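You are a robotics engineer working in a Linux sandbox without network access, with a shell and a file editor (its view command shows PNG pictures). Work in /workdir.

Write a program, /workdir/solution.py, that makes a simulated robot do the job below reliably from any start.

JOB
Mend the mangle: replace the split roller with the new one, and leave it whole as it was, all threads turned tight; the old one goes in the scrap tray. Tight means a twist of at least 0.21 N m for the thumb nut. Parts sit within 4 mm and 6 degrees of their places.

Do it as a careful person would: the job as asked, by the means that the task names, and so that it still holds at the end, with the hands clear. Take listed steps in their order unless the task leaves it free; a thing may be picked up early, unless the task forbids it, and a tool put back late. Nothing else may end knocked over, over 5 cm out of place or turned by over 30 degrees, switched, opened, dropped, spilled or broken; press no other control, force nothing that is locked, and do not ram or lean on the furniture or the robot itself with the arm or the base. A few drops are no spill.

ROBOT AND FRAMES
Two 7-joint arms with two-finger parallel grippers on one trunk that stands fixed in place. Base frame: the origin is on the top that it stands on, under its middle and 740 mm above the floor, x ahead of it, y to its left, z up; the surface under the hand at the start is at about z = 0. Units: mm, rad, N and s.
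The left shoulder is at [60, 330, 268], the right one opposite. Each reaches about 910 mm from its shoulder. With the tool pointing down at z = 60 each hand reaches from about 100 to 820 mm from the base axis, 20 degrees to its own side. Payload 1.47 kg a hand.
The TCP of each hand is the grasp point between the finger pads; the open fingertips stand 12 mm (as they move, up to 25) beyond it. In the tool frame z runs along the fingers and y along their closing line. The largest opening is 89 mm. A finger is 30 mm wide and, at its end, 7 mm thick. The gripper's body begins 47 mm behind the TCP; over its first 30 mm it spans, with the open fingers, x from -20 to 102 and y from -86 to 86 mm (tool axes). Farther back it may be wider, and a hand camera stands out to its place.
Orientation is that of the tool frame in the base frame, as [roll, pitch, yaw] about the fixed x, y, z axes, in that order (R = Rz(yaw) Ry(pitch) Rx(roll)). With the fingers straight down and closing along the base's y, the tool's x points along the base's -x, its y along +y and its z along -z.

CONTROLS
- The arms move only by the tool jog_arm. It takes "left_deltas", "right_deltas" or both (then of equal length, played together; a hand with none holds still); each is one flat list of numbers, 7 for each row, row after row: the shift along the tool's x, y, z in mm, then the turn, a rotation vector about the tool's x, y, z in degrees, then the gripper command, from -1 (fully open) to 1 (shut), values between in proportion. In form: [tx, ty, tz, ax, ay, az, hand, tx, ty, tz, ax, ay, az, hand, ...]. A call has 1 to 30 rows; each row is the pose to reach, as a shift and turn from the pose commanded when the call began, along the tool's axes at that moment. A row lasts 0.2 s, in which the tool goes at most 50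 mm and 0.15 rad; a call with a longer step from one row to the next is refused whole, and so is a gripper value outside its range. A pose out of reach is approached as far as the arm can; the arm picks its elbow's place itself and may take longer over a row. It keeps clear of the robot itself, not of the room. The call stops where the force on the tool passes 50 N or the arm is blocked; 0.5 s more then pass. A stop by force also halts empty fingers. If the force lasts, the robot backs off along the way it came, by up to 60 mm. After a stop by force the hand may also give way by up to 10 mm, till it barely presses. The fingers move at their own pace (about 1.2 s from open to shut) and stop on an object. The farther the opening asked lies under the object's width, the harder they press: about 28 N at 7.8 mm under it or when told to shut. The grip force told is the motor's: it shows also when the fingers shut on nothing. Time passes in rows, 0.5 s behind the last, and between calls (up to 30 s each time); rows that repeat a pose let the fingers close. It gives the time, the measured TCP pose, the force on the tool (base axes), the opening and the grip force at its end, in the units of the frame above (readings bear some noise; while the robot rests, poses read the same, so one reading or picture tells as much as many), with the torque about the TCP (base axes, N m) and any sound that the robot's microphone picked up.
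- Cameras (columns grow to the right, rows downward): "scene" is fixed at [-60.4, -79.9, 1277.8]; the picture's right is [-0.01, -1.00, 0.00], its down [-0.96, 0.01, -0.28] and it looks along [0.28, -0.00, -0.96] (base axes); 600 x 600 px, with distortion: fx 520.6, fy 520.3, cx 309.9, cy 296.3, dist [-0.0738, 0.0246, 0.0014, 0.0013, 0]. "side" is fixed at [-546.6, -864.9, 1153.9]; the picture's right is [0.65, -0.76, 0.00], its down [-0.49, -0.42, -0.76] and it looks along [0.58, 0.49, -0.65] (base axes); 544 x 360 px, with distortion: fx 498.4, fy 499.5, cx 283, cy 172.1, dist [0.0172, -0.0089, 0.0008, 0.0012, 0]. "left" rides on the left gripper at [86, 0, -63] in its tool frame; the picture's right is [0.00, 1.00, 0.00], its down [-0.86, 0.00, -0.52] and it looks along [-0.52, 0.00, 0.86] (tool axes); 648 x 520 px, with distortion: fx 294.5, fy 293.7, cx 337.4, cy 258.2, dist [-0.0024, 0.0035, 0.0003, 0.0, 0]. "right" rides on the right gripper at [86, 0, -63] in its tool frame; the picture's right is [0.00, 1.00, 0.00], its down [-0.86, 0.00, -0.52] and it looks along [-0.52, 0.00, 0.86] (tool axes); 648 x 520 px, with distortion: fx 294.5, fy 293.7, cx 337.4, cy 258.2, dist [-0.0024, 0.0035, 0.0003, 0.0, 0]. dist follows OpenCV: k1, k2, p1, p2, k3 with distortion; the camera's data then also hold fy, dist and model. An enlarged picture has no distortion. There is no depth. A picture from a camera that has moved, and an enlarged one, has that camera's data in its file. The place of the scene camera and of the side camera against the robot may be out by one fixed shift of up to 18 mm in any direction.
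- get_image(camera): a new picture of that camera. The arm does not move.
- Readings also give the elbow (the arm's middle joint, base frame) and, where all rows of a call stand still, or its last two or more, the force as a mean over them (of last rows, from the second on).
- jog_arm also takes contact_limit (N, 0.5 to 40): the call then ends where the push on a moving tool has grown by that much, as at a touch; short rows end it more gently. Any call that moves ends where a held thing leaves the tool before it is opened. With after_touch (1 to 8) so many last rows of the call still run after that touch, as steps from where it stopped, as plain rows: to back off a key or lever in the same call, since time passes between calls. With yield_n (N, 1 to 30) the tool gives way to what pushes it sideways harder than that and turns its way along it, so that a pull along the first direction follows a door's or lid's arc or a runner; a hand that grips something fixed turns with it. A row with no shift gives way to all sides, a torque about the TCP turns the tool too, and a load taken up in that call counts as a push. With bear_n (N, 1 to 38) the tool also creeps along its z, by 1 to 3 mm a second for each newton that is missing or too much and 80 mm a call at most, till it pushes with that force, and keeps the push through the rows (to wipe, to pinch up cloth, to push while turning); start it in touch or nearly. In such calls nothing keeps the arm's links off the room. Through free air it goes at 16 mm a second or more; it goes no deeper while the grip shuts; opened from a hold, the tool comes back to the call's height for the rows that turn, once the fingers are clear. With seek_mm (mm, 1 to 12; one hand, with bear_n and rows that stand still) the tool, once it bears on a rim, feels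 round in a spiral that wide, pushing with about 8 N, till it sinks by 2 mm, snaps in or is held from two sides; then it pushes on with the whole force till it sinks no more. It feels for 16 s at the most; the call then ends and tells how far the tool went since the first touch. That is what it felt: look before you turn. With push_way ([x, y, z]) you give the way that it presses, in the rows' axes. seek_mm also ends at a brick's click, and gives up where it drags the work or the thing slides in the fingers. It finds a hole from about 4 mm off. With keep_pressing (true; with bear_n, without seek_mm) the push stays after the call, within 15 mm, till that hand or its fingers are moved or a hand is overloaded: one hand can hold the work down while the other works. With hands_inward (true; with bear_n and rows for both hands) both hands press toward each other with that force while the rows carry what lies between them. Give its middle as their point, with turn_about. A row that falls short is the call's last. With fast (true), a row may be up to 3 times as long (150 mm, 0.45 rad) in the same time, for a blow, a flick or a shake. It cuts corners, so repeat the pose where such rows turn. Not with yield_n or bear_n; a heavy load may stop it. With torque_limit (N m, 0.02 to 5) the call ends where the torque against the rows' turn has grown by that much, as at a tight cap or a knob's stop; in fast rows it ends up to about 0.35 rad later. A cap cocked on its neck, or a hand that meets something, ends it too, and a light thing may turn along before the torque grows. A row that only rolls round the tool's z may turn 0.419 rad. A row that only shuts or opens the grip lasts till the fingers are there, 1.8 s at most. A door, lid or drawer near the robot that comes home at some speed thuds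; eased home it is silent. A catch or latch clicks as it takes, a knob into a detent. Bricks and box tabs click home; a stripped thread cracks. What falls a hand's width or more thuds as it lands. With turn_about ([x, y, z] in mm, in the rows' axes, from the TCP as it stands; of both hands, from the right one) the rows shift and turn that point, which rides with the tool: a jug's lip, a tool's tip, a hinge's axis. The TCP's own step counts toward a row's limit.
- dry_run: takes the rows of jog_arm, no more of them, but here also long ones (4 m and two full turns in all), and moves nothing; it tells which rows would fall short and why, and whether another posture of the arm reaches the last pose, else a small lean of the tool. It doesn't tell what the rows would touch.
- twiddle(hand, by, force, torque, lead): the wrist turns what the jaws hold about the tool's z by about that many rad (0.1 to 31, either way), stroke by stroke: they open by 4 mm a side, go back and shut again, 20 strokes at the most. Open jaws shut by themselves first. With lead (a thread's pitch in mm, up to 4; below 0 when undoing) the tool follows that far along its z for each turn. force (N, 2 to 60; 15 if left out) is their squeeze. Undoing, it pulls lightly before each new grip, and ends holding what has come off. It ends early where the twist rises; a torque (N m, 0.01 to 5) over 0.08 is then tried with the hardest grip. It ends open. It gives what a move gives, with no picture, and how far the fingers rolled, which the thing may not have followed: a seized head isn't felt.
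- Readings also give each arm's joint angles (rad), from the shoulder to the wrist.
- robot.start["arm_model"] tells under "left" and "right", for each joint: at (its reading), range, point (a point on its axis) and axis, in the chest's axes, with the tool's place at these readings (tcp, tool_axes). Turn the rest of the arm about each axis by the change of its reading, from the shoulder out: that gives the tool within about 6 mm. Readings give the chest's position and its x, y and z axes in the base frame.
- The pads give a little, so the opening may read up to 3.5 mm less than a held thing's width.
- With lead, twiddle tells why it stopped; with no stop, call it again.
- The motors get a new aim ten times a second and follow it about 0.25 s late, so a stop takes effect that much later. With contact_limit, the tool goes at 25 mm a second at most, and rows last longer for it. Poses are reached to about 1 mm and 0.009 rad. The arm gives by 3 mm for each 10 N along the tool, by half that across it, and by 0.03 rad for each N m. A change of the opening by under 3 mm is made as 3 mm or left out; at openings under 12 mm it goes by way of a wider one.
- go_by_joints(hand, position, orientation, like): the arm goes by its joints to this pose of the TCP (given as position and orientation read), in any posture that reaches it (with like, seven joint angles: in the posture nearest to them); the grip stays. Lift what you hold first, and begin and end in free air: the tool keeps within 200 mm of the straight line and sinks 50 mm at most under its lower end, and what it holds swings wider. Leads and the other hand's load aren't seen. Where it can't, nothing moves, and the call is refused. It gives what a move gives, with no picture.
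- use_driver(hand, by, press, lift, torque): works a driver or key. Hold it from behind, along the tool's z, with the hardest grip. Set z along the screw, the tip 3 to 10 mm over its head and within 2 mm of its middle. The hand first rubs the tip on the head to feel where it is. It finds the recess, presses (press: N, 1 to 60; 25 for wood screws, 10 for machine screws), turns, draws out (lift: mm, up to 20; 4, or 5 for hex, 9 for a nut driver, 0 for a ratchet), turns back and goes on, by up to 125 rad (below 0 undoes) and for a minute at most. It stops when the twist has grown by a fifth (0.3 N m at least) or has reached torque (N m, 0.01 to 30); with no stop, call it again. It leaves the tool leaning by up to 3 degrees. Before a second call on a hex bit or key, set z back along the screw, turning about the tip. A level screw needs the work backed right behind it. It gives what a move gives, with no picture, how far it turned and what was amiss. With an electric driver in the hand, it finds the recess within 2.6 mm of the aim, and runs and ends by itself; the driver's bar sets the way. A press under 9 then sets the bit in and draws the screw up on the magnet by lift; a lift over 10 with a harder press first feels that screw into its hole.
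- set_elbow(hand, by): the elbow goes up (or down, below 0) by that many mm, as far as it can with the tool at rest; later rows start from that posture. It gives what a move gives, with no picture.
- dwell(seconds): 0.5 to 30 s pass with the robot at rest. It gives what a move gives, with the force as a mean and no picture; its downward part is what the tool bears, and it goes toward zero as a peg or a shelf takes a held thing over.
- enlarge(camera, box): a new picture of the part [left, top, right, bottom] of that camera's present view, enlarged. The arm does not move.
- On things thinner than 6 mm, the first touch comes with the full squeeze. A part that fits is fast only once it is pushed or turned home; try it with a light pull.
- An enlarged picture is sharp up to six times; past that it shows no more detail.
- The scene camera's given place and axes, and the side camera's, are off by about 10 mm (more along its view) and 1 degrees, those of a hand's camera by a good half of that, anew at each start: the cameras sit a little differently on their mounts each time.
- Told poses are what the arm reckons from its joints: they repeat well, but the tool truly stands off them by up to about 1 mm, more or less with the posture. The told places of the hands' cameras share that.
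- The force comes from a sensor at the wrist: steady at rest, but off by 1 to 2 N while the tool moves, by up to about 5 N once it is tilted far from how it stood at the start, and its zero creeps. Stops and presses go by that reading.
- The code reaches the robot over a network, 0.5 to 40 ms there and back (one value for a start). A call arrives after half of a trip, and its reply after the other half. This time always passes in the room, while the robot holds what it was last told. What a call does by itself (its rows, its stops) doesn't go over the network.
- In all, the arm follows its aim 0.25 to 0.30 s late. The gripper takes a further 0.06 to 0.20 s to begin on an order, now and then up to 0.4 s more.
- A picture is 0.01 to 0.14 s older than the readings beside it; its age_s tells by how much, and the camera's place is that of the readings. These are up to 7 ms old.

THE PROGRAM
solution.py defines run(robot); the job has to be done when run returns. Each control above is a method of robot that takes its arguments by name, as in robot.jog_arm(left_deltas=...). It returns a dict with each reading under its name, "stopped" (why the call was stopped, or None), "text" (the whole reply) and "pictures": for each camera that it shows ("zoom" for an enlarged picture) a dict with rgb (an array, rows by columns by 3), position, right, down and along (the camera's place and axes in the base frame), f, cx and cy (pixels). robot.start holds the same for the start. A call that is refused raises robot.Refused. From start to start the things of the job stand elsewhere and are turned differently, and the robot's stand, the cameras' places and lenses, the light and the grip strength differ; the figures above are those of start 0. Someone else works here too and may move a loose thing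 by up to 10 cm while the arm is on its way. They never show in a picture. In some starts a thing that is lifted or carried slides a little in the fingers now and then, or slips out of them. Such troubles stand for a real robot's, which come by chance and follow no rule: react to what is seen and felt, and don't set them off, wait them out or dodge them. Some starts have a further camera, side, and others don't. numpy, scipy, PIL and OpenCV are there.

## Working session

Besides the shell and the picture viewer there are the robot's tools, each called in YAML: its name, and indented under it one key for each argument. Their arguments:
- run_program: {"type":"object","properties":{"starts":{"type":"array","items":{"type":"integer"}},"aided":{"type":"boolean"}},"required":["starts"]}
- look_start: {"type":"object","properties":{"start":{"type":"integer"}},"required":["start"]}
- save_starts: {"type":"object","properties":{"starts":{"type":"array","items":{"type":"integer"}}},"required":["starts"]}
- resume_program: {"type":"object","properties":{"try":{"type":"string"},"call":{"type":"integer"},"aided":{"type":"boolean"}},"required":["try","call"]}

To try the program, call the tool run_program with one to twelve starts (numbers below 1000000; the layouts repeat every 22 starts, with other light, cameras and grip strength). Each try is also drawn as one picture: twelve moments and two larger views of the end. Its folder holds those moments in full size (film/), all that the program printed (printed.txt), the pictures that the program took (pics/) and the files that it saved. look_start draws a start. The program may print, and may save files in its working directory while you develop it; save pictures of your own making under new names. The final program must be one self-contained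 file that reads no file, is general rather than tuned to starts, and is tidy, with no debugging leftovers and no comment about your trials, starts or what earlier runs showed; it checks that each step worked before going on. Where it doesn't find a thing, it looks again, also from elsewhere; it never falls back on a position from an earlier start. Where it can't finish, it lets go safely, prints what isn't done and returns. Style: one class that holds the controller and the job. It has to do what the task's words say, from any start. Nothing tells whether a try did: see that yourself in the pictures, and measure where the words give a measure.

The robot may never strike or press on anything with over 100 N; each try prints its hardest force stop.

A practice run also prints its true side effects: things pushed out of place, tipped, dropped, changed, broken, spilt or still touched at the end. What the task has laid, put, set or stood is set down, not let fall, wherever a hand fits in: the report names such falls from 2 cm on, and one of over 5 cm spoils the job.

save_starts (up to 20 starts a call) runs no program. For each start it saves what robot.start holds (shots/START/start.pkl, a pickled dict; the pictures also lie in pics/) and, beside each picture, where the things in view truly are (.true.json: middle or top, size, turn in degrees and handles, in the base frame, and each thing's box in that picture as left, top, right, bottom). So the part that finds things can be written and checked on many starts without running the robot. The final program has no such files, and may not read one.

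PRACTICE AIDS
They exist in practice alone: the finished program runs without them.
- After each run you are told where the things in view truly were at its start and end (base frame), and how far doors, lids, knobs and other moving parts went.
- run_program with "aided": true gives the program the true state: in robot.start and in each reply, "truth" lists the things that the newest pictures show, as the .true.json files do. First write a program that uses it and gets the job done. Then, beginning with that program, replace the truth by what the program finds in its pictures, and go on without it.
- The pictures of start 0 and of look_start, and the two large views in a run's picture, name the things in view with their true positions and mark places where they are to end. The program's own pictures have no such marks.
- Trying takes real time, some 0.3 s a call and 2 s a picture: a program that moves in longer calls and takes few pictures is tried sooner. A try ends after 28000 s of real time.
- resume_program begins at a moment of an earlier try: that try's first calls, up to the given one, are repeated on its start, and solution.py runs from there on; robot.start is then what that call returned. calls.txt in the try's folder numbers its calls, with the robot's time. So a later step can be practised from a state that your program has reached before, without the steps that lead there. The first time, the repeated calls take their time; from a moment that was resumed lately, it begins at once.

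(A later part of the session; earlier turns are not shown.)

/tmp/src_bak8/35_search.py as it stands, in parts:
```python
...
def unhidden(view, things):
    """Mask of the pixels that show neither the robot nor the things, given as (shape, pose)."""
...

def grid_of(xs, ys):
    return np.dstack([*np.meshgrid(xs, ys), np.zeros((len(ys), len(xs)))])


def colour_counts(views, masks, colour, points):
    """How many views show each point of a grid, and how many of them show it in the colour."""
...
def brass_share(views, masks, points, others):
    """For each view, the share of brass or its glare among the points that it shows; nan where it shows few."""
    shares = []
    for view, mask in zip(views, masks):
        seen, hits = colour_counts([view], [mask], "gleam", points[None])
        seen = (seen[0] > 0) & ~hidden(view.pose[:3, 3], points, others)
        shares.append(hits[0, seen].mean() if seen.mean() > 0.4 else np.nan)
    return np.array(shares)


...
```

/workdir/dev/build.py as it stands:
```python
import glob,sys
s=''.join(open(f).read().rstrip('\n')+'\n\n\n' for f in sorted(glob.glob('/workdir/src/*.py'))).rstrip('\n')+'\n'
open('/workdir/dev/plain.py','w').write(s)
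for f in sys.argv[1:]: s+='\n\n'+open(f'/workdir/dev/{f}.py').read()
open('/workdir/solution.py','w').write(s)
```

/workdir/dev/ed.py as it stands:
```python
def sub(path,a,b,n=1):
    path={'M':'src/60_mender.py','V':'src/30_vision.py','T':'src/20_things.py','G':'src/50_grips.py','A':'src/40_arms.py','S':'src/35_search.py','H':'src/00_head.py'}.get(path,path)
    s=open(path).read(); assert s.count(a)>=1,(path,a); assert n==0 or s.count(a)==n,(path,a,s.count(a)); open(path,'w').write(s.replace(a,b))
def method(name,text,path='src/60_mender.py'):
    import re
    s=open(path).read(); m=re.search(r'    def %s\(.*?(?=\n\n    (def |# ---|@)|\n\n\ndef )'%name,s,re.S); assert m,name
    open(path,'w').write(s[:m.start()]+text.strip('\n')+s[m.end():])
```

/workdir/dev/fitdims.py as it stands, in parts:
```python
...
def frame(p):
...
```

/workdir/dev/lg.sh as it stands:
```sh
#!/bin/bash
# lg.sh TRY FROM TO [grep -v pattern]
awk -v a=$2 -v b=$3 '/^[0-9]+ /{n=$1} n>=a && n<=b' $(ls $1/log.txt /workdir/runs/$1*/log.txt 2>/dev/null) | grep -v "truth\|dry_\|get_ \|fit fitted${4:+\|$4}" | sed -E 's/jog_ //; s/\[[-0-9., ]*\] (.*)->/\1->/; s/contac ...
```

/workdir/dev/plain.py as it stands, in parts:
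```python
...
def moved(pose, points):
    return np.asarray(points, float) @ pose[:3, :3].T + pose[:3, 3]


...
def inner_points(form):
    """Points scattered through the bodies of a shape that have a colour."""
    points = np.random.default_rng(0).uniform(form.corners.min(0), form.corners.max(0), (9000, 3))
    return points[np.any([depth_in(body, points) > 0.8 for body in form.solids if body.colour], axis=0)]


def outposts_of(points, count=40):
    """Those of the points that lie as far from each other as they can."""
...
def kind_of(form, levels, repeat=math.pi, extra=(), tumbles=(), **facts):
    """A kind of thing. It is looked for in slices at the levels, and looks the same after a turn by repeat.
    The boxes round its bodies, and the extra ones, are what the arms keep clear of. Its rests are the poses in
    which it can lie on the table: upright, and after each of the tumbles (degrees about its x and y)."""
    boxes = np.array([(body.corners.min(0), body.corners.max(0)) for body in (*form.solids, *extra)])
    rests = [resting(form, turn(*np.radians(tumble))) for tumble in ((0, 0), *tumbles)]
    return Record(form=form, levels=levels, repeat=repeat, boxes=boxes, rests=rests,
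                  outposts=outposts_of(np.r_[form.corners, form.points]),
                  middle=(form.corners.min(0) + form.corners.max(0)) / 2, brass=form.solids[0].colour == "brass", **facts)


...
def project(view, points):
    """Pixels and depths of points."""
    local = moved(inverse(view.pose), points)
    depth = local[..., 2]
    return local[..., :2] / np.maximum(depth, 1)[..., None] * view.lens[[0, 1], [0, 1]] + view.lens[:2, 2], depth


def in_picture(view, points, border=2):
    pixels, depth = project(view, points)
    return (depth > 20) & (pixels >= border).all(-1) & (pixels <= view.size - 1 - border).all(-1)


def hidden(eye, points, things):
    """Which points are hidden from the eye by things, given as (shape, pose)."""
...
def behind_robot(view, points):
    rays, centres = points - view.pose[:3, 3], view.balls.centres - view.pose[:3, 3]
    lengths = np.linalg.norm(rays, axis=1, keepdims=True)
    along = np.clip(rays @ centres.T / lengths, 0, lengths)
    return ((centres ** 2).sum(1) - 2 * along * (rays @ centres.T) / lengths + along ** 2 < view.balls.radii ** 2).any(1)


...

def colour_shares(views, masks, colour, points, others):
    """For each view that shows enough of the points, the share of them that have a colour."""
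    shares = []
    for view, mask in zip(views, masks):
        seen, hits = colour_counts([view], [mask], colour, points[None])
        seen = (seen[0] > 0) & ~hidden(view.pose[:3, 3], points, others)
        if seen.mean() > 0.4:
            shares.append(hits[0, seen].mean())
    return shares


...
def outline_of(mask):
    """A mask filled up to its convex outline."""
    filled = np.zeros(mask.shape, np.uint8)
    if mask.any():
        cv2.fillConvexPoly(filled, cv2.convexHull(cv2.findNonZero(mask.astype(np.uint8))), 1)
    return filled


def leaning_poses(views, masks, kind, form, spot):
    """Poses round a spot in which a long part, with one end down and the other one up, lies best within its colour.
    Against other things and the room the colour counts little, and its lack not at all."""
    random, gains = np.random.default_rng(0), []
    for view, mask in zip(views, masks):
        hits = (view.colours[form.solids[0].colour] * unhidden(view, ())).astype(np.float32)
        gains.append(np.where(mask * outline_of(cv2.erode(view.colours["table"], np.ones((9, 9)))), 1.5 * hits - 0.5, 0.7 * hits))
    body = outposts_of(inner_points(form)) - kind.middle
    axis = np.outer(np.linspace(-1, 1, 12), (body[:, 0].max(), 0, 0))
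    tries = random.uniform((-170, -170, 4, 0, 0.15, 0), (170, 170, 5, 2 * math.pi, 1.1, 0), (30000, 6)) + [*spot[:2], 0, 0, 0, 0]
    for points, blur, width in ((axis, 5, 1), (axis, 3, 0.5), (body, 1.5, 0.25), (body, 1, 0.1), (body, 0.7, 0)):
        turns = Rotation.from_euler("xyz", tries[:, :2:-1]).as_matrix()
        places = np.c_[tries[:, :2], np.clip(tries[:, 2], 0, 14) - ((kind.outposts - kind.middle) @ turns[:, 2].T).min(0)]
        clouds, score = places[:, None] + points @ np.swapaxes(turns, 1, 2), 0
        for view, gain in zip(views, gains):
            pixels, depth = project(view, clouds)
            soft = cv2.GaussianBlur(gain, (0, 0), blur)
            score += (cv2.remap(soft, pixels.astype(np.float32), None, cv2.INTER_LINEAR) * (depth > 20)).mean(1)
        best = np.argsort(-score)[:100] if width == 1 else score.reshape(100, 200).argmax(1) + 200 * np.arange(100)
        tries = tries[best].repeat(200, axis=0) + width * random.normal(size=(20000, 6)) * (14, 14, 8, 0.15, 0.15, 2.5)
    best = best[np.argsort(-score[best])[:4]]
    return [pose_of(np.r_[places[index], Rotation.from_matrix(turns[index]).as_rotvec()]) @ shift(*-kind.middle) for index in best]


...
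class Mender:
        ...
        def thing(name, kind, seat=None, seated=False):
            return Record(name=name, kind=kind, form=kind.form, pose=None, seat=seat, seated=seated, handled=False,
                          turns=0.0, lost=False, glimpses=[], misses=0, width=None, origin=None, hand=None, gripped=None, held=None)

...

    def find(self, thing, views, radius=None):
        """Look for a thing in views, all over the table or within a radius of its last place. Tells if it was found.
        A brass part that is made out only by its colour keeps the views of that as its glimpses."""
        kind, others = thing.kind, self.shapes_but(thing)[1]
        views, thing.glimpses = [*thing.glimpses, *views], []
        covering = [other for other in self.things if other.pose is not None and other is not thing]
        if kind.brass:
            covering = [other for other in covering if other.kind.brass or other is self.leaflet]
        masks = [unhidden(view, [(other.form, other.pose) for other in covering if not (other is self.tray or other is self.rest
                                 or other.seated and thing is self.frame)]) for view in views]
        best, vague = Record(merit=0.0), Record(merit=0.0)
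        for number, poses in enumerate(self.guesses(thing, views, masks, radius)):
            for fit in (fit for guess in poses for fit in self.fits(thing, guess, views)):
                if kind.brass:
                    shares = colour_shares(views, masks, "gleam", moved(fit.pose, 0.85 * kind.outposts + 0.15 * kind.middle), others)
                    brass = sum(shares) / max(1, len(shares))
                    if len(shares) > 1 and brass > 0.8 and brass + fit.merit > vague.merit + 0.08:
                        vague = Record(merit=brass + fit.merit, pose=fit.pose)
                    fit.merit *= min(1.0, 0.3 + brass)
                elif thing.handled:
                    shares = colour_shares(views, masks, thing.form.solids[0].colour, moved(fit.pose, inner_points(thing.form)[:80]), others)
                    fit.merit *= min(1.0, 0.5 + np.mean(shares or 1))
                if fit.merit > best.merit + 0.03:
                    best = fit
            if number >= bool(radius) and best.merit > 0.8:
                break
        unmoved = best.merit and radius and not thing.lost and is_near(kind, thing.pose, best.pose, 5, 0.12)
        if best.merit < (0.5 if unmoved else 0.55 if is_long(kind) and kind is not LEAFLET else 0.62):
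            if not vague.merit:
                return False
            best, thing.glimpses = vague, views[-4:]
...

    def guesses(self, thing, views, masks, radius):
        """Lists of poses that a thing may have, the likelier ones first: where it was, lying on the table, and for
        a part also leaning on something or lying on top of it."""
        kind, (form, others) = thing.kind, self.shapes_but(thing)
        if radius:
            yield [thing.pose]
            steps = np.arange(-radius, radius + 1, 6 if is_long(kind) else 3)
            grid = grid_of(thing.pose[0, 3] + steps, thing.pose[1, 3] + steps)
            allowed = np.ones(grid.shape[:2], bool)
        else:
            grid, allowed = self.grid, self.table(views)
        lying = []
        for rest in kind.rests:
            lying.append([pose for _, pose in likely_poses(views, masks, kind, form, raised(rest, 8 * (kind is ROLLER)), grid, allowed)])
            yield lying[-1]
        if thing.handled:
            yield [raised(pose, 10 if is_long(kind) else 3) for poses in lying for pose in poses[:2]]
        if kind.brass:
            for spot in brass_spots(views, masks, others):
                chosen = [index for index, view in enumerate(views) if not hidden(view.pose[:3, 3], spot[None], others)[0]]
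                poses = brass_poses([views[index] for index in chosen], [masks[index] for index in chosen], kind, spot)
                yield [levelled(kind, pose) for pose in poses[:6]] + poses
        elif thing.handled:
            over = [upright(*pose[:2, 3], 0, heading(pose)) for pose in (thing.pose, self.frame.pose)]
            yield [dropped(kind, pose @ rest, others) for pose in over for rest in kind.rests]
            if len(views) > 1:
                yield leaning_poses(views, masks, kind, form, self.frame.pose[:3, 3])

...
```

resume_program:
  try: "033_start147"
  call: 60
  aided: true

```text
start 147: the program ran to its end; ended at 323 s after 112 calls; force stops 0; side effects: none; picture: runs/034_start147/film.png
truly, at the start (base frame, mm): mangle frame middle [190.0, -96.0, 117.0], turned -70.0 degrees; crank roller middle [200.0, -125.0, 64.0], turned -70.0 degrees; new roller middle [300.0, -400.0, 34.0], turned 0.0 degrees; bearing block middle [150.0, 17.0, 160.0], turned 110.0 degrees; bearing block middle [230.0, -209.0, 160.0], turned -70.0 degrees; top bar middle [190.0, -96.0, 210.0], turned -70.0 degrees; thumb nut middle [130.0, 10.0, 227.0], turned -70.0 degrees; thumb nut middle [250.0, -202.0, 227.0], turned -70.0 degrees; split roller middle [190.0, -96.0, 129.0], turned -70.0 degrees; scrap top [318.0, 364.0, 4.0], turned -71.0 degrees; mangle leaflet middle [569.0, -468.0, 133.0], turned -89.0 degrees; roller rest middle [300.0, -400.0, 19.0], turned -90.0 degrees
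truly, at the end (base frame, mm): mangle frame middle [190.0, -96.0, 117.0], turned -70.0 degrees; crank roller middle [200.0, -125.0, 64.0], turned -70.0 degrees; new roller middle [300.0, -400.0, 34.0], turned 0.0 degrees; bearing block middle [150.0, 17.0, 160.0], turned 110.0 degrees; bearing block middle [230.0, -209.0, 160.0], turned -70.0 degrees; leaf spring middle [190.0, -96.0, 190.0], turned -70.0 degrees; top bar middle [190.0, -96.0, 210.0], turned -70.0 degrees; thumb nut middle [130.0, 10.0, 227.0], turned 159.0 degrees; thumb nut middle [250.0, -202.0, 227.0], turned -70.0 degrees; split roller middle [190.0, -96.0, 129.0], turned -70.0 degrees; scrap top [318.0, 364.0, 4.0], turned -71.0 degrees
[169] OK first thumb nut
[171] cpu 21 t 322.8
```

resume_program:
  try: "033_start137"
  call: 163
  aided: true

```text
start 137: the program ran to its end; ended at 394 s after 30 calls; force stops 0; side effects: none; picture: runs/035_start137/film.png
truly, at the start (base frame, mm): mangle frame middle [168.0, 10.0, 117.0], turned -79.0 degrees; crank roller middle [173.0, -20.0, 64.0], turned -79.0 degrees; new roller middle [216.0, -437.0, 29.0], turned 83.0 degrees; bearing block middle [145.0, 129.0, 160.0], turned 101.0 degrees; bearing block middle [190.0, -108.0, 160.0], turned -79.0 degrees; leaf spring middle [168.0, 10.0, 190.0], turned -79.0 degrees; top bar middle [168.0, 10.0, 210.0], turned -79.0 degrees; thumb nut middle [125.0, 124.0, 227.0], turned -79.0 degrees; thumb nut middle [211.0, -104.0, 227.0], turned -79.0 degrees; split roller middle [168.0, 10.0, 129.0], turned -79.0 degrees; scrap top [317.0, 306.0, 4.0], turned -106.0 degrees
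truly, at the end (base frame, mm): mangle frame middle [168.0, 10.0, 117.0], turned -79.0 degrees; crank roller middle [174.0, -20.0, 64.0], turned -79.0 degrees; new roller middle [216.0, -437.0, 29.0], turned 83.0 degrees; bearing block middle [399.0, 61.0, 26.0], turned 101.0 degrees; bearing block middle [400.0, -132.0, 26.0], turned -109.0 degrees; leaf spring middle [400.0, 420.0, 11.0], turned -19.0 degrees; top bar middle [520.0, 107.0, 8.0], turned -109.0 degrees; thumb nut middle [352.0, 133.0, 9.0], turned 4.0 degrees; thumb nut middle [376.0, -38.0, 9.0], turned -3.0 degrees; split roller middle [311.0, 304.0, 26.0], turned 164.0 degrees; scrap top [317.0, 306.0, 4.0], turned -106.0 degrees
[190] OK split roller
[192] cpu 14 t 393.6
```

resume_program:
  try: "033_start143"
  call: 174
  aided: true

```text
start 143: the program ran to its end; ended at 586 s after 151 calls; force stops 0; side effects: none; picture: runs/036_start143/film.png
truly, at the start (base frame, mm): mangle frame middle [230.0, 90.0, 117.0], turned -115.0 degrees; crank roller middle [217.0, 62.0, 64.0], turned -115.0 degrees; new roller middle [350.0, -250.0, 34.0], turned 0.0 degrees; bearing block middle [281.0, 199.0, 160.0], turned 65.0 degrees; bearing block middle [179.0, -19.0, 160.0], turned -115.0 degrees; top bar middle [230.0, 90.0, 210.0], turned -115.0 degrees; thumb nut middle [262.0, 207.0, 227.0], turned -115.0 degrees; thumb nut middle [198.0, -28.0, 227.0], turned -115.0 degrees; split roller middle [230.0, 90.0, 129.0], turned -115.0 degrees; scrap top [363.0, 516.0, 4.0], turned -82.0 degrees
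truly, at the end (base frame, mm): mangle frame middle [230.0, 90.0, 117.0], turned -115.0 degrees; crank roller middle [217.0, 62.0, 64.0], turned -115.0 degrees; new roller middle [350.0, -250.0, 34.0], turned 0.0 degrees; bearing block middle [281.0, 199.0, 160.0], turned 65.0 degrees; bearing block middle [179.0, -19.0, 160.0], turned -115.0 degrees; leaf spring middle [262.0, 45.0, 100.0], turned -149.0 degrees; top bar middle [513.0, 230.0, 8.0], turned -52.0 degrees; thumb nut middle [469.0, 117.0, 9.0], turned 160.0 degrees; thumb nut middle [376.0, -85.0, 9.0], turned -58.0 degrees; split roller middle [230.0, 90.0, 129.0], turned -115.0 degrees; scrap top [363.0, 518.0, 4.0], turned -82.0 degrees; scrap tray middle [363.0, 518.0, 15.0], turned -82.0 degrees
[208] Trying again: no hand gets to the leaf spring.
[222] leaf spring isn't between the fingers.
[253] Trying again: no hand gets to the leaf spring.
[295] fingers missed the leaf spring.
[321] Trying again: no hand gets to the leaf spring.
[321] ABORT KeyError: 'too many tries'
[321] cpu 144 t 585.6
```

```bash
cd /workdir && W=150 dev/lg.sh 036_start143 170 300 "look_at\|find first\|find second\|find top\|find scrap\|find new\|find roller\|change_post\|step_aside" | cut -c1-160 | head -70; W=150 dev/lg.sh 034_start147 60 135 "look_at\|change_post\|step_aside\|fit \|>go " | cut -c1-140 | head -36
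```

```text
171 t308 L back_off>grip 1r -> [393.9,35.1,201.9] (0.1 0.0 28.8) F[-0.25,-0.32,-0.31] T[0.07,-0.01,-0.02] w26.9 
173 t310 L body>back_off 3r -> [394.3,35.7,277.1] (0.1 -0.1 28.8) F[0.0,-0.3,-0.7] T[0.04,0.0,-0.02] w26.9 
 find leaf spring False 260 [176] was (394.1 35.2 0.0 | 0.0 0.0 28.8) shares [0.87,0.71,0.6]
 find leaf spring False 260 [176,179] was (394.1 35.2 0.0 | 0.0 0.0 28.8) shares [0.69,0.64,0.63]
 find leaf spring False 260 [176,179,183] was (394.1 35.2 0.0 | 0.0 0.0 28.8) shares [1.0,0.82,0.8]
 find leaf spring True None [179,183,187] (333.1 570.4 22.5 | -180.0 -0.0 9.0) was (394.1 35.2 0.0 | 0.0 0.0 28.8) shares [0.88,0.86,0.82]
 find leaf spring True 260 [190] (390.9 578.1 3.4 | 28.9 -0.3 7.3) was (333.1 570.4 22.5 | -180.0 -0.0 9.0) shares [0.86,0.84,0.81]
 find leaf spring True 260 [193] (389.1 577.7 3.1 | 26.8 -0.2 7.3) was (390.9 578.1 3.4 | 28.9 -0.3 7.3) shares [0.9,0.86,0.8]
195 t372 L approach>go 16r -> [452.6,551.7,114.7] (15.4 -0.2 7.4) F[-0.5,0.1,-0.1] T[0.0,-0.07,-0.04] w24.0 
 find leaf spring False 150 [196] was (389.1 577.7 3.1 | 26.8 -0.2 7.3) shares [0.88,0.77,0.75]
 find leaf spring True 260 [199] (299.7 559.0 0.0 | 0.0 0.0 11.6) was (389.1 577.7 3.1 | 26.8 -0.2 7.3) shares [0.88,0.84,0.83]
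201 t381 L approach>go 9r -> [385.1,577.4,119.3] (-0.2 0.1 11.5) F[-0.3,-0.1,-0.7] T[0.02,-0.04,-0.02] w20.9 
 find leaf spring True 150 [202] (278.5 452.3 0.0 | -0.0 -0.0 2.4) was (299.7 559.0 0.0 | 0.0 0.0 11.6) shares [0.93,0.92,0.9]
207 t391 L approach>go 8r -> [358.5,457.7,129.3] (0.1 -14.9 2.5) F[-0.4,0.1,-0.4] T[-0.01,-0.06,-0.02] w24.0 
 find leaf spring True 150 [208] (355.6 562.2 26.8 | 32.2 -4.3 4.8) was (278.5 452.3 0.0 | -0.0 -0.0 2.4) shares [0.91,0.9,0.89]
##### Trying again: no hand gets to the leaf spring.
209 t396 cpu3.0 L back_off>grip 1r -> [358.5,457.6,129.2] (0.1 -14.9 2.6) F[-0.35,0.01,-0.3] T[-0.01,-0.04,-0.02] w26.9 
211 t397 L bring>back_off 3r -> [358.6,456.6,204.8] (0.2 -15.0 2.5) F[0.1,-0.4,0.2] T[0.07,0.02,0.0] w26.9 
217 t404 L approach>go 8r -> [418.5,505.7,128.8] (32.1 -4.4 4.9) F[-0.1,-0.2,0.0] T[0.03,0.0,-0.03] w23.5 
 find leaf spring True 150 [218] (353.3 565.0 21.4 | 31.7 -4.6 4.7) was (355.6 562.2 26.8 | 32.2 -4.3 4.8) shares [0.88,0.87,0.81]
220 t408 L take>move 3r -> [354.7,527.9,83.4] (31.6 -4.8 4.5) F[-0.4,-0.3,-0.2] T[0.06,-0.04,-0.05] w23.5 
221 t410 L take>move 8r {'cl': 5} -> [352.7,546.9,51.2] (31.6 -4.8 4.5) F[-0.4,0.1,-0.3] T[0.02,-0.04,-0.05] w23.5 
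 fit has_stayed SPRING [222] (353.3 566.2 21.4 | 31.0 -4.6 5.1) moved [ 0.17 1.02 -0.65] [-0.58 0.26 0.32] share 0.49 n 208
 find leaf spring True 150 [222] (325.3 553.8 33.4 | -146.1 -3.0 5.6) was (353.3 565.0 21.4 | 31.7 -4.6 4.7) shares [0.78,0.73,0.7]
##### Trying again: the leaf spring isn't between the fingers.
223 t415 cpu3.0 L back_off>grip 1r -> [352.5,546.6,51.1] (31.6 -4.8 4.5) F[-0.28,-0.19,-0.29] T[0.06,-0.04,-0.05] w26.9 
225 t416 L bring>back_off 3r -> [355.7,507.2,114.5] (31.6 -4.8 4.4) F[-0.4,-0.1,-0.4] T[0.06,-0.05,-0.06] w26.9 
227 t418 L approach>go 3r -> [388.3,530.1,116.3] (22.6 -3.2 5.7) F[-0.4,0.0,-0.3] T[0.04,-0.04,-0.04] w26.9 
 find leaf spring True 150 [228] (448.0 564.7 7.5 | 90.0 0.0 179.5) was (325.3 553.8 33.4 | -146.1 -3.0 5.6) shares [0.98,0.78,0.7]
 find leaf spring True 260 [231] (384.5 567.9 33.0 | 163.8 1.0 -173.7) was (448.0 564.7 7.5 | 90.0 0.0 179.5) shares [0.88,0.87,0.85]
233 t432 L approach>go 9r -> [446.1,548.8,122.0] (16.2 -0.8 6.4) F[-0.1,-0.3,-0.6] T[0.08,-0.01,-0.03] w26.9 
 find leaf spring False 150 [234] was (384.5 567.9 33.0 | 163.8 1.0 -173.7) shares [0.82,0.76,0.75]
 find leaf spring True 260 [237] (381.8 565.9 33.0 | 159.9 1.4 -173.1) was (384.5 567.9 33.0 | 163.8 1.0 -173.7) shares [0.92,0.9,0.89]
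242 t450 L approach>go 8r -> [325.1,526.6,117.6] (-19.8 1.3 -173.1) F[0.0,0.4,-0.6] T[-0.02,0.02,-0.02] w26.9 
 find leaf spring False 150 [243] was (381.8 565.9 33.0 | 159.9 1.4 -173.1) shares [0.87,0.86,0.79]
 find leaf spring True 260 [246] (502.1 586.8 0.0 | -0.0 -0.0 -174.8) was (381.8 565.9 33.0 | 159.9 1.4 -173.1) shares [0.92,0.82,0.81]
252 t467 L approach>go 8r -> [479.6,586.1,131.2] (-0.2 -15.0 -174.7) F[-0.3,-0.1,-0.2] T[0.03,-0.02,-0.02] w20.9 
 find leaf spring True 150 [253] (336.8 470.6 44.6 | -157.3 1.6 -170.0) was (502.1 586.8 0.0 | -0.0 -0.0 -174.8) shares [0.93,0.88,0.75]
##### Trying again: no hand gets to the leaf spring.
254 t469 cpu1.5 L back_off>grip 1r -> [479.5,586.1,131.3] (-0.2 -15.0 -174.7) F[-0.33,-0.04,-0.4] T[0.02,-0.02,-0.02] w26.9 
256 t470 L bring>back_off 3r -> [479.3,586.0,206.3] (-0.2 -14.9 -174.8) F[-0.2,0.0,-0.2] T[0.01,0.01,-0.02] w26.9 
262 t480 L approach>go 8r -> [389.8,514.8,130.3] (-23.1 -1.8 10.0) F[-0.4,0.0,-0.2] T[0.0,-0.05,0.01] w26.9 
 find leaf spring True 150 [263] (443.0 471.3 22.5 | 180.0 -0.0 6.2) was (336.8 470.6 44.6 | -157.3 1.6 -170.0) shares [0.83,0.79,0.78]
265 t487 L approach>go 5r -> [503.3,477.0,114.6] (-0.0 0.0 6.0) F[-0.5,0.1,-0.1] T[-0.01,-0.05,-0.02] w26.9 
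 find leaf spring True 150 [266] (365.1 579.7 9.2 | 45.0 -2.3 5.2) was (443.0 471.3 22.5 | 180.0 -0.0 6.2) shares [0.74,0.69,0.68]
268 t492 L approach>go 6r -> [419.0,629.3,105.4] (-33.9 -2.5 5.6) F[-0.4,0.1,-0.9] T[-0.07,-0.03,0.01] w26.9 
 find leaf spring False 150 [269] was (365.1 579.7 9.2 | 45.0 -2.3 5.2) shares [0.56,0.46,0.44]
 find leaf spring True 260 [272] (388.6 462.1 7.3 | -26.2 1.2 6.6) was (365.1 579.7 9.2 | 45.0 -2.3 5.2) shares [0.95,0.91,0.9]
 find leaf spring True 260 [275] (206.5 525.9 7.5 | 90.0 -0.0 -161.7) was (388.6 462.1 7.3 | -26.2 1.2 6.6) shares [0.88,0.81,0.76]
277 t508 L approach>go 12r -> [231.3,549.7,109.1] (-0.1 0.2 18.6) F[-0.5,0.1,-0.5] T[-0.01,-0.04,-0.02] w18.7 
 find leaf spring True 150 [278] (358.3 472.9 36.7 | 150.0 5.6 0.8) was (206.5 525.9 7.5 | 90.0 -0.0 -161.7) shares [0.81,0.8,0.68]
##### Trying again: no hand gets to the leaf spring.
279 t511 cpu2.8 L back_off>grip 1r -> [231.7,549.8,109.3] (-0.1 0.2 18.1) F[-0.26,0.28,-0.51] T[-0.02,-0.02,-0.02] w26.9 
281 t512 L bring>back_off 3r -> [232.1,549.4,183.9] (0.0 0.1 18.0) F[-0.3,0.3,-0.2] T[-0.03,-0.02,-0.03] w26.9 
283 t516 L approach>go 7r -> [408.4,522.4,116.6] (-30.0 -7.6 8.5) F[-0.3,0.4,-0.5] T[-0.08,-0.03,0.0] w23.5 
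 find leaf spring True 150 [284] (331.0 452.6 5.5 | -28.5 1.2 7.0) was (358.3 472.9 36.7 | 150.0 5.6 0.8) shares [0.84,0.83,0.81]
286 t522 L approach>go 3r -> [385.1,515.1,106.0] (-28.3 1.1 7.2) F[-0.5,0.1,-0.6] T[-0.03,-0.04,0.01] w23.5 
 find leaf spring True 150 [287] (430.9 477.1 27.2 | 151.8 0.3 7.5) was (331.0 452.6 5.5 | -28.5 1.2 7.0) shares [0.88,0.84,0.83]
289 t527 L approach>go 4r -> [484.9,528.2,107.4] (-28.2 0.2 7.6) F[-0.4,0.4,-0.8] T[-0.09,-0.03,0.01] w26.9 
 find leaf spring True 150 [290] (431.0 476.9 26.5 | 149.7 0.0 7.7) was (430.9 477.1 27.2 | 151.8 0.3 7.5) shares [0.68,0.65,0.6]
292 t531 L take>move 3r -> [427.6,501.4,69.2] (-30.6 0.1 7.7) F[-0.2,0.2,-0.7] T[-0.07,-0.01,-0.01] w26.9 
293 t533 L take>move 8r {'cl': 5} -> [430.7,482.9,36.9] (-30.6 0.1 7.6) F[-0.3,0.3,-0.4] T[-0.06,-0.01,0.01] w26.9 
 fit has_stayed SPRING [294] (430.9 477.5 27.7 | 149.3 -0.1 8.0) moved [-0.04 0.06 -1.34] [-0.33 0.29 -0.24] share 0.44 n 197
 find leaf spring False 150 [294] was (431.0 476.9 26.5 | 149.7 0.0 7.7) shares [0.64,0.58,0.57]
295 t537 cpu2.9 L take>grip 1r -> [430.9,482.4,38.1] (-30.1 0.2 7.8) F[-0.58,-0.91,1.29] T[0.17,-0.05,0.12] w10.1 
##### Trying again: the fingers missed the leaf spring.
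296 t538 L back_off>grip 1r -> [430.2,482.4,36.7] (-30.4 -0.2 7.8) F[-0.52,-0.06,0.1] T[-0.12,-0.03,0.0] w27.1 
298 t540 L bring>back_off 3r -> [425.0,520.7,100.8] (-30.4 -0.2 7.9) F[-0.4,0.5,-0.8] T[-0.1,-0.04,0.01] w27.1 
300 t547 L approach>go 30r -> [368.7,515.5,105.3] (26.6 0.0 175.9) F[-0.1,0.3,-0.7] T[-0.05,0.02,-0.01] w27.1 
60 t124 R back_off>grip 1r -> [328.8,107.3,88.1] (0.0 0.0 169.8) F[-0.42,-0.23,0.13] T[0.04,-0.07,-0.01] w41.6 
62 t125 R body>back_off 3r -> [328.7,107.4,163.3] (-0.1 0.0 169.8) F[-0.4,-0.3,-0.2] T[0.03,-0.07,-0.01] w41.6 
 find first thumb nut True 260 [65] (263.8 38.7 0.0 | 0.0 0.0 -0.7) was (329.0 107.5 0.0 | 0.0 0.0 169.8) shares [0.85,0.69,0.0]
 find first thumb nut True 150 [68] (266.8 39.3 17.0 | 180.0 0.0 -179.4) was (263.8 38.7 0.0 | 0.0 0.0 -0.7) shares [0.89,0.79,0.21]
 find first thumb nut True 150 [80] (266.9 39.0 17.0 | 180.0 0.0 179.3) was (266.8 39.3 17.0 | 180.0 0.0 -179.4) shares [1.0,0.98]
82 t157 L take>move 2r -> [267.4,50.4,65.0] (0.0 -55.1 -89.7) F[1.7,0.2,0.7] T[0.04,0.17,-0.22] w41.6 
83 t159 L take>move 8r {'cl': 5} -> [267.3,51.1,28.2] (-0.0 -55.0 -89.6) F[1.8,-0.1,0.8] T[0.08,0.17,-0.24] w41.6 
85 t161 L take>grip 1r -> [267.0,51.0,28.3] (0.1 -55.0 -89.6) F[1.92,0.14,0.87] T[0.05,0.17,-0.24] w29.0 
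86 t162 L rise>move 3r -> [266.0,51.1,88.0] (0.0 -54.9 -89.7) F[2.0,0.1,0.0] T[0.05,0.2,-0.28] w29.0 
95 t172 L set_down>move 3r -> [317.3,110.4,39.2] (-0.1 35.3 169.8) F[0.4,-0.6,-1.0] T[0.06,0.06,0.04] w29.0 
96 t174 L set_down>lower 11r {'cl': 3} -> [316.7,109.9,29.2] (-0.1 35.4 169.8) F[0.5,-0.3,-0.2] T[0.06,0.05,0.05] w29.0 STOP 8 
97 t175 L let_go>grip 1r -> [316.7,109.8,29.2] (-0.1 35.4 169.8) F[0.47,-0.42,-0.36] T[0.06,0.04,0.04] w41.6 
98 t176 L let_go>move 3r -> [317.7,110.2,109.0] (-0.2 35.0 169.7) F[0.4,-0.3,-0.4] T[0.03,0.02,0.0] w41.6 
 find first thumb nut False 150 [104] was (328.0 108.0 14.9 | 90.0 0.0 79.8) shares [0.61,0.6,0.44]
 find first thumb nut True 260 [107] (326.5 108.2 14.9 | 90.0 -0.0 79.6) was (328.0 108.0 14.9 | 90.0 0.0 79.8) shares [1.0,0.87,0.76]
 find first thumb nut True 150 [116] (328.2 109.0 14.9 | 90.0 0.0 79.6) was (326.5 108.2 14.9 | 90.0 -0.0 79.6) shares [0.9,0.66,0.6]
118 t213 R take>move 2r -> [356.7,104.2,65.5] (0.1 -54.8 169.6) F[-1.3,0.3,3.3] T[-0.05,-0.54,0.07] w41.6 
119 t215 R take>move 8r {'cl': 5} -> [357.4,104.2,28.0] (0.1 -54.7 169.5) F[-1.2,0.1,3.1] T[-0.04,-0.53,0.05] w41.6 
121 t216 R take>grip 1r -> [357.3,103.9,27.9] (-0.3 -55.1 169.9) F[-1.24,0.19,3.7] T[-0.05,-0.57,0.06] w28.7 
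122 t217 R rise>move 3r -> [357.7,103.7,87.4] (-0.2 -55.1 169.8) F[-1.0,0.1,2.6] T[-0.05,-0.54,0.05] w28.7 
126 t223 R set_down>move 3r -> [460.0,7.7,41.8] (-0.0 35.2 -160.3) F[-0.4,-0.9,-2.3] T[0.09,-0.16,0.05] w28.7 
127 t226 R set_down>lower 11r {'cl': 3} -> [459.0,7.9,29.7] (-0.0 35.3 -160.3) F[-0.3,-1.0,-1.0] T[0.07,-0.13,0.05] w28.7 STOP 9 
128 t227 R let_go>grip 1r -> [458.9,7.9,29.6] (-0.0 35.2 -160.2) F[-0.21,-0.81,-1.35] T[0.06,-0.14,0.05] w42.2 
129 t228 R let_go>move 3r -> [458.7,7.2,109.0] (0.1 35.1 -160.3) F[-0.2,-1.1,-1.4] T[0.09,-0.15,0.07] w42.2 
 find first thumb nut True 150 [132] (469.2 12.3 0.0 | 0.0 0.0 109.5) was (472.0 12.0 0.0 | 0.0 0.0 109.8) shares [0.92,0.34,0.33]
134 t232 R take>move 2r -> [469.5,11.9,65.3] (-0.1 -0.1 170.0) F[-0.6,-0.2,0.0] T[0.01,-0.08,-0.01] w42.2 
135 t234 R take>move 8r {'cl': 5} -> [469.5,12.2,28.3] (-0.1 -0.1 170.0) F[-0.4,-0.1,-0.1] T[0.0,-0.06,-0.01] w42.2 
```

```bash
cd /workdir && python3 - <<'E'
import sys,re; sys.path.insert(0,'dev')
from ed import *
F='src/35_search.py'
sub(F,'''def grid_of(''','''def lookalikes(colour, things):
    """Those bodies of things, given as (shape, pose), that may show a colour; bare metal may show any grey."""
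    alike = (colour, None) if colour in ("pale", "grey") else (colour,)
    return [(Record(solids=[body for body in form.solids if body.colour in alike]), pose) for form, pose in things]


def marked_share(views, marks, points, others):
    """The share of the points in sight that fall on the marked pixels of the views."""
    flags = []
    for view, mark in zip(views, marks):
        seen = in_picture(view, points) & ~hidden(view.pose[:3, 3], points, [*others, *view.covers]) & ~behind_robot(view, points)
        columns, rows = np.rint(project(view, points[seen])[0]).astype(int).T
        flags += list(mark[rows, columns])
    return np.mean(flags or 1)


def grid_of(''')
sub(F,'''def leaning_poses(views, masks, kind, form, spot):
    """Poses round a spot in which a long part, with one end down and the other one up, lies best within its colour.
    Against other things and the room the colour counts little, and its lack not at all."""
    random, gains = np.random.default_rng(0), []
    for view, mask in zip(views, masks):
        hits = (view.colours[form.solids[0].colour] * unhidden(view, ())).astype(np.float32)
        gains.append(np.where(mask * outline_of(cv2.erode(view.colours["table"], np.ones((9, 9)))), 1.5 * hits - 0.5, 0.7 * hits))
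    body = outposts_of(inner_points(form)) - kind.middle
''','''def leaning_poses(views, masks, marks, kind, spot):
    """Poses round a spot in which a long part, with one end down and the other one up, lies best within the marks.
    Against other things and the room the marks count less, and their lack not at all."""
    random, gains = np.random.default_rng(0), []
    for view, mask, mark in zip(views, masks, marks):
        against_table = mask * outline_of(cv2.erode(view.colours["table"], np.ones((9, 9))))
        gains.append(np.where(against_table, 1.5 * mark - 0.5, 0.7 * mark).astype(np.float32))
    body = outposts_of(kind.core) - kind.middle
''')
s=open(F).read()
s=s.replace('''def colour_shares(views, masks, colour, points, others):
    """For each view that shows enough of the points, the share of them that have a colour."""''','''def brass_shares(views, masks, points, others):
    """For each view that shows enough of the points, the share of them that show brass or its glare."""''').replace('''colour_counts([view], [mask], colour, points[None])''','''colour_counts([view], [mask], "gleam", points[None])''')
open(F,'w').write(s)
sub('T','''                  outposts=outposts_of(np.r_[form.corners, form.points]),
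                  middle=(form.corners.min(0) + form.corners.max(0)) / 2, brass=form.solids[0].colour == "brass", **facts)''','''                  outposts=outposts_of(np.r_[form.corners, form.points]), core=inner_points(form),
                  middle=(form.corners.min(0) + form.corners.max(0)) / 2, brass=form.solids[0].colour == "brass", **facts)''')
sub('M','''        covering = [other for other in self.things if other.pose is not None and other is not thing]
        if kind.brass:
            covering = [other for other in covering if other.kind.brass or other is self.leaflet]
        masks = [unhidden(view, [(other.form, other.pose) for other in covering if not (other is self.tray or other is self.rest
                                 or other.seated and thing is self.frame)]) for view in views]
        best, vague = Record(merit=0.0), Record(merit=0.0)
        for number, poses in enumerate(self.guesses(thing, views, masks, radius)):
''','''        masks, marks = zip(*(self.masks_for(thing, view) for view in views))
        best, vague = Record(merit=0.0), Record(merit=0.0)
        for number, poses in enumerate(self.guesses(thing, views, masks, marks, radius)):
''')
sub('M','''    def find(self, thing, views, radius=None):''','''    def masks_for(self, thing, view):
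        """The pixels of a view in which a thing can be looked for, and those that have its colour for no known reason."""
        colour = thing.form.solids[0].colour
        around = [other for other in self.things if other.pose is not None and other is not thing]
        alike = unhidden(view, lookalikes(colour, [(other.form, other.pose) for other in around]))
        covering = [(other.form, other.pose) for other in around if other is self.leaflet or not (
            thing.kind.brass or other is self.tray or other is self.rest or other.seated and thing is self.frame)]
        return alike * unhidden(view, covering), alike * view.colours[colour]

    def find(self, thing, views, radius=None):''')
sub('M','''colour_shares(views, masks, "gleam", moved(''','''brass_shares(views, masks, moved(''')
sub('M','''                    shares = colour_shares(views, masks, thing.form.solids[0].colour, moved(fit.pose, inner_points(thing.form)[:80]), others)
                    fit.merit *= min(1.0, 0.5 + np.mean(shares or 1))
''','''                    fit.merit *= min(1.0, 0.4 + 1.5 * marked_share(views, marks, moved(fit.pose, kind.core[:80]), others))
''')
sub('M','def guesses(self, thing, views, masks, radius):','def guesses(self, thing, views, masks, marks, radius):')
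sub('M','leaning_poses(views, masks, kind, form, self.frame.pose[:3, 3])','leaning_poses(views, masks, marks, kind, self.frame.pose[:3, 3])')
E
grep -n "guesses\|masks_for" dev/mock.py | head; python3 dev/build.py log >/dev/null; python3 - <<'E'
s=open('/workdir/dev/t19.py').read()
s=s.replace("CASES=[","CASES=[('036_start143',170,'leaf spring'),",1)
open('/workdir/dev/t19.py','w').write(s)
E
time python3 dev/t19.py | cut -c1-170 | sed 's/vague //; s/views //'
```

```text
143 170 leaf spring 4 True (254.2 41.7 92.6 | 8.2 45.9 30.7) mid [262.  44. 100.] rest False False truth ([262.0, 45.0, 100.0], -149.0) 9.1s
137 162 split 2 True (223.5 -6.1 93.6 | 0.0 40.9 64.8) mid [223.  -6.  94.] rest False False truth ([225.0, -4.0, 94.0], -115.0) 3.6s
144 179 split 2 True (374.7 -0.0 87.0 | 0.0 37.1 62.4) mid [375.  -0.  87.] rest False False truth ([375.0, -1.0, 86.0], 63.0) 3.2s
143 170 leaf spring 4 True (254.1 41.8 92.4 | 8.0 45.9 30.6) mid [262.  45. 100.] rest False False truth ([262.0, 45.0, 100.0], -149.0) 8.8s
141 481 top bar 1 True (255.7 9.3 9.7 | 14.8 0.5 99.6) mid [258.  10.  17.] rest False False truth ([257.0, 11.0, 17.0], -81.0) 1.1s
141 391 leaf spring 1 True (322.4 -456.4 7.5 | 90.0 -0.0 -179.5) mid [ 322. -445.    8.] rest True False truth ([322.0, -446.0, 8.0], -179.0) 0.7s
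140 202 new 1 True (339.8 -239.5 28.6 | 0.0 3.8 29.7) mid [ 340. -239.   29.] rest False False truth ([339.0, -239.0, 22.0], 29.0) 1.6s
124 161 split 1 True (376.4 87.4 23.2 | 0.0 -0.7 93.8) mid [376.  87.  23.] rest False False truth ([376.0, 85.0, 22.0], -87.0) 0.2s
125 164 second bear 1 True (336.7 -357.9 14.6 | -123.7 90.0 0.0) mid [ 322. -336.   14.] rest True False truth ([322.0, -337.0, 15.0], 135.0) 3.2s
127 135 first bear 2 True (433.6 264.5 27.6 | 173.6 75.2 -100.6) mid [435. 290.  21.] rest False False truth ([435.0, 290.0, 20.0], -92.0) 6.1s
128 140 first bear 1 True (371.3 178.1 14.9 | -90.0 0.0 -134.9) mid [390. 160.  15.] rest True False truth ([390.0, 160.0, 15.0], -135.0) 1.4s
129 310 top bar 1 True (268.2 -47.2 8.6 | 13.6 -0.3 110.2) mid [270. -47.  16.] rest False False truth ([270.0, -46.0, 17.0], -70.0) 1.2s
130 50 first thumb 5 True (225.2 116.4 217.2 | 1.0 -0.0 -51.6) mid [225. 116. 226.] rest False False truth ([224.0, 116.0, 227.0], -28.0) 3.0s
133 120 leaf spring 1 True (427.8 140.6 7.5 | 90.0 0.0 -99.9) mid [417. 143.   8.] rest True False truth ([418.0, 142.0, 8.0], -100.0) 0.7s
135 163 split 1 True (362.9 362.0 23.9 | 0.0 1.1 -161.5) mid [363. 362.  24.] rest False False truth ([361.0, 360.0, 22.0], 18.0) 0.3s
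126 117 leaf spring 1 True (505.9 -7.4 8.5 | 89.7 1.1 -164.8) mid [503.   3.   9.] rest False False truth ([502.0, 2.0, 8.0], 15.0) 1.6s
126 51 first thumb 1 True (466.4 54.0 0.0 | 0.0 0.0 1.0) mid [466.  54.   8.] rest True False truth ([468.0, 52.0, 9.0], 87.0) 0.1s
127 51 first thumb 1 True (94.7 238.4 2.3 | -11.7 11.7 -0.7) mid [ 96. 240.  10.] rest False False truth ([97.0, 241.0, 9.0], 123.0) 0.6s
123 50 first thumb 4 True (674.3 -170.6 14.9 | -90.0 -69.3 -29.9) mid [ 679. -163.   15.] rest False False truth ([678.0, -161.0, 18.0], 151.0) 2.2s
121 169 second bear 2 True (334.0 -139.6 14.4 | -116.5 -90.0 0.0) mid [ 346. -116.   14.] rest True False truth ([346.0, -116.0, 15.0], -116.0) 6.3s
121 200 second bear 1 True (363.4 -545.3 14.4 | -83.5 -90.0 0.0) mid [ 360. -520.   14.] rest True False truth ([360.0, -520.0, 15.0], -83.0) 2.1s
121 274 second bear 1 True (315.2 -126.6 14.6 | -98.0 90.0 0.0) mid [ 312. -101.   14.] rest True False truth ([311.0, -100.0, 15.0], 98.0) 1.8s
116 307 top bar 1 True (419.8 188.3 0.0 | 0.0 -0.0 -10.1) mid [420. 188.   8.] rest True False truth ([419.0, 188.0, 8.0], -10.0) 0.1s
113 108 leaf spring 2 True (162.3 -176.2 110.0 | 3.5 48.8 -98.5) mid [ 160. -184.  117.] rest False False truth ([190.0, 4.0, 170.0], -98.0) 6.0s
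130 50 first thumb 5 True (224.7 116.3 218.3 | -0.6 -0.9 46.5) mid [224. 116. 227.] rest False False truth ([224.0, 116.0, 227.0], -28.0) 3.0s
127 135 first bear 1 True (434.1 266.3 14.6 | -87.7 90.0 0.0) mid [435. 292.  14.] rest True False truth ([435.0, 290.0, 20.0], -92.0) 1.5s
128 140 first bear 1 True (401.9 149.9 0.0 | 0.0 0.0 48.6) mid [402. 150.  26.] rest True False truth ([390.0, 160.0, 15.0], -135.0) 3.2s
real	2m16.819s
user	3m22.111s
sys	0m4.111s
```

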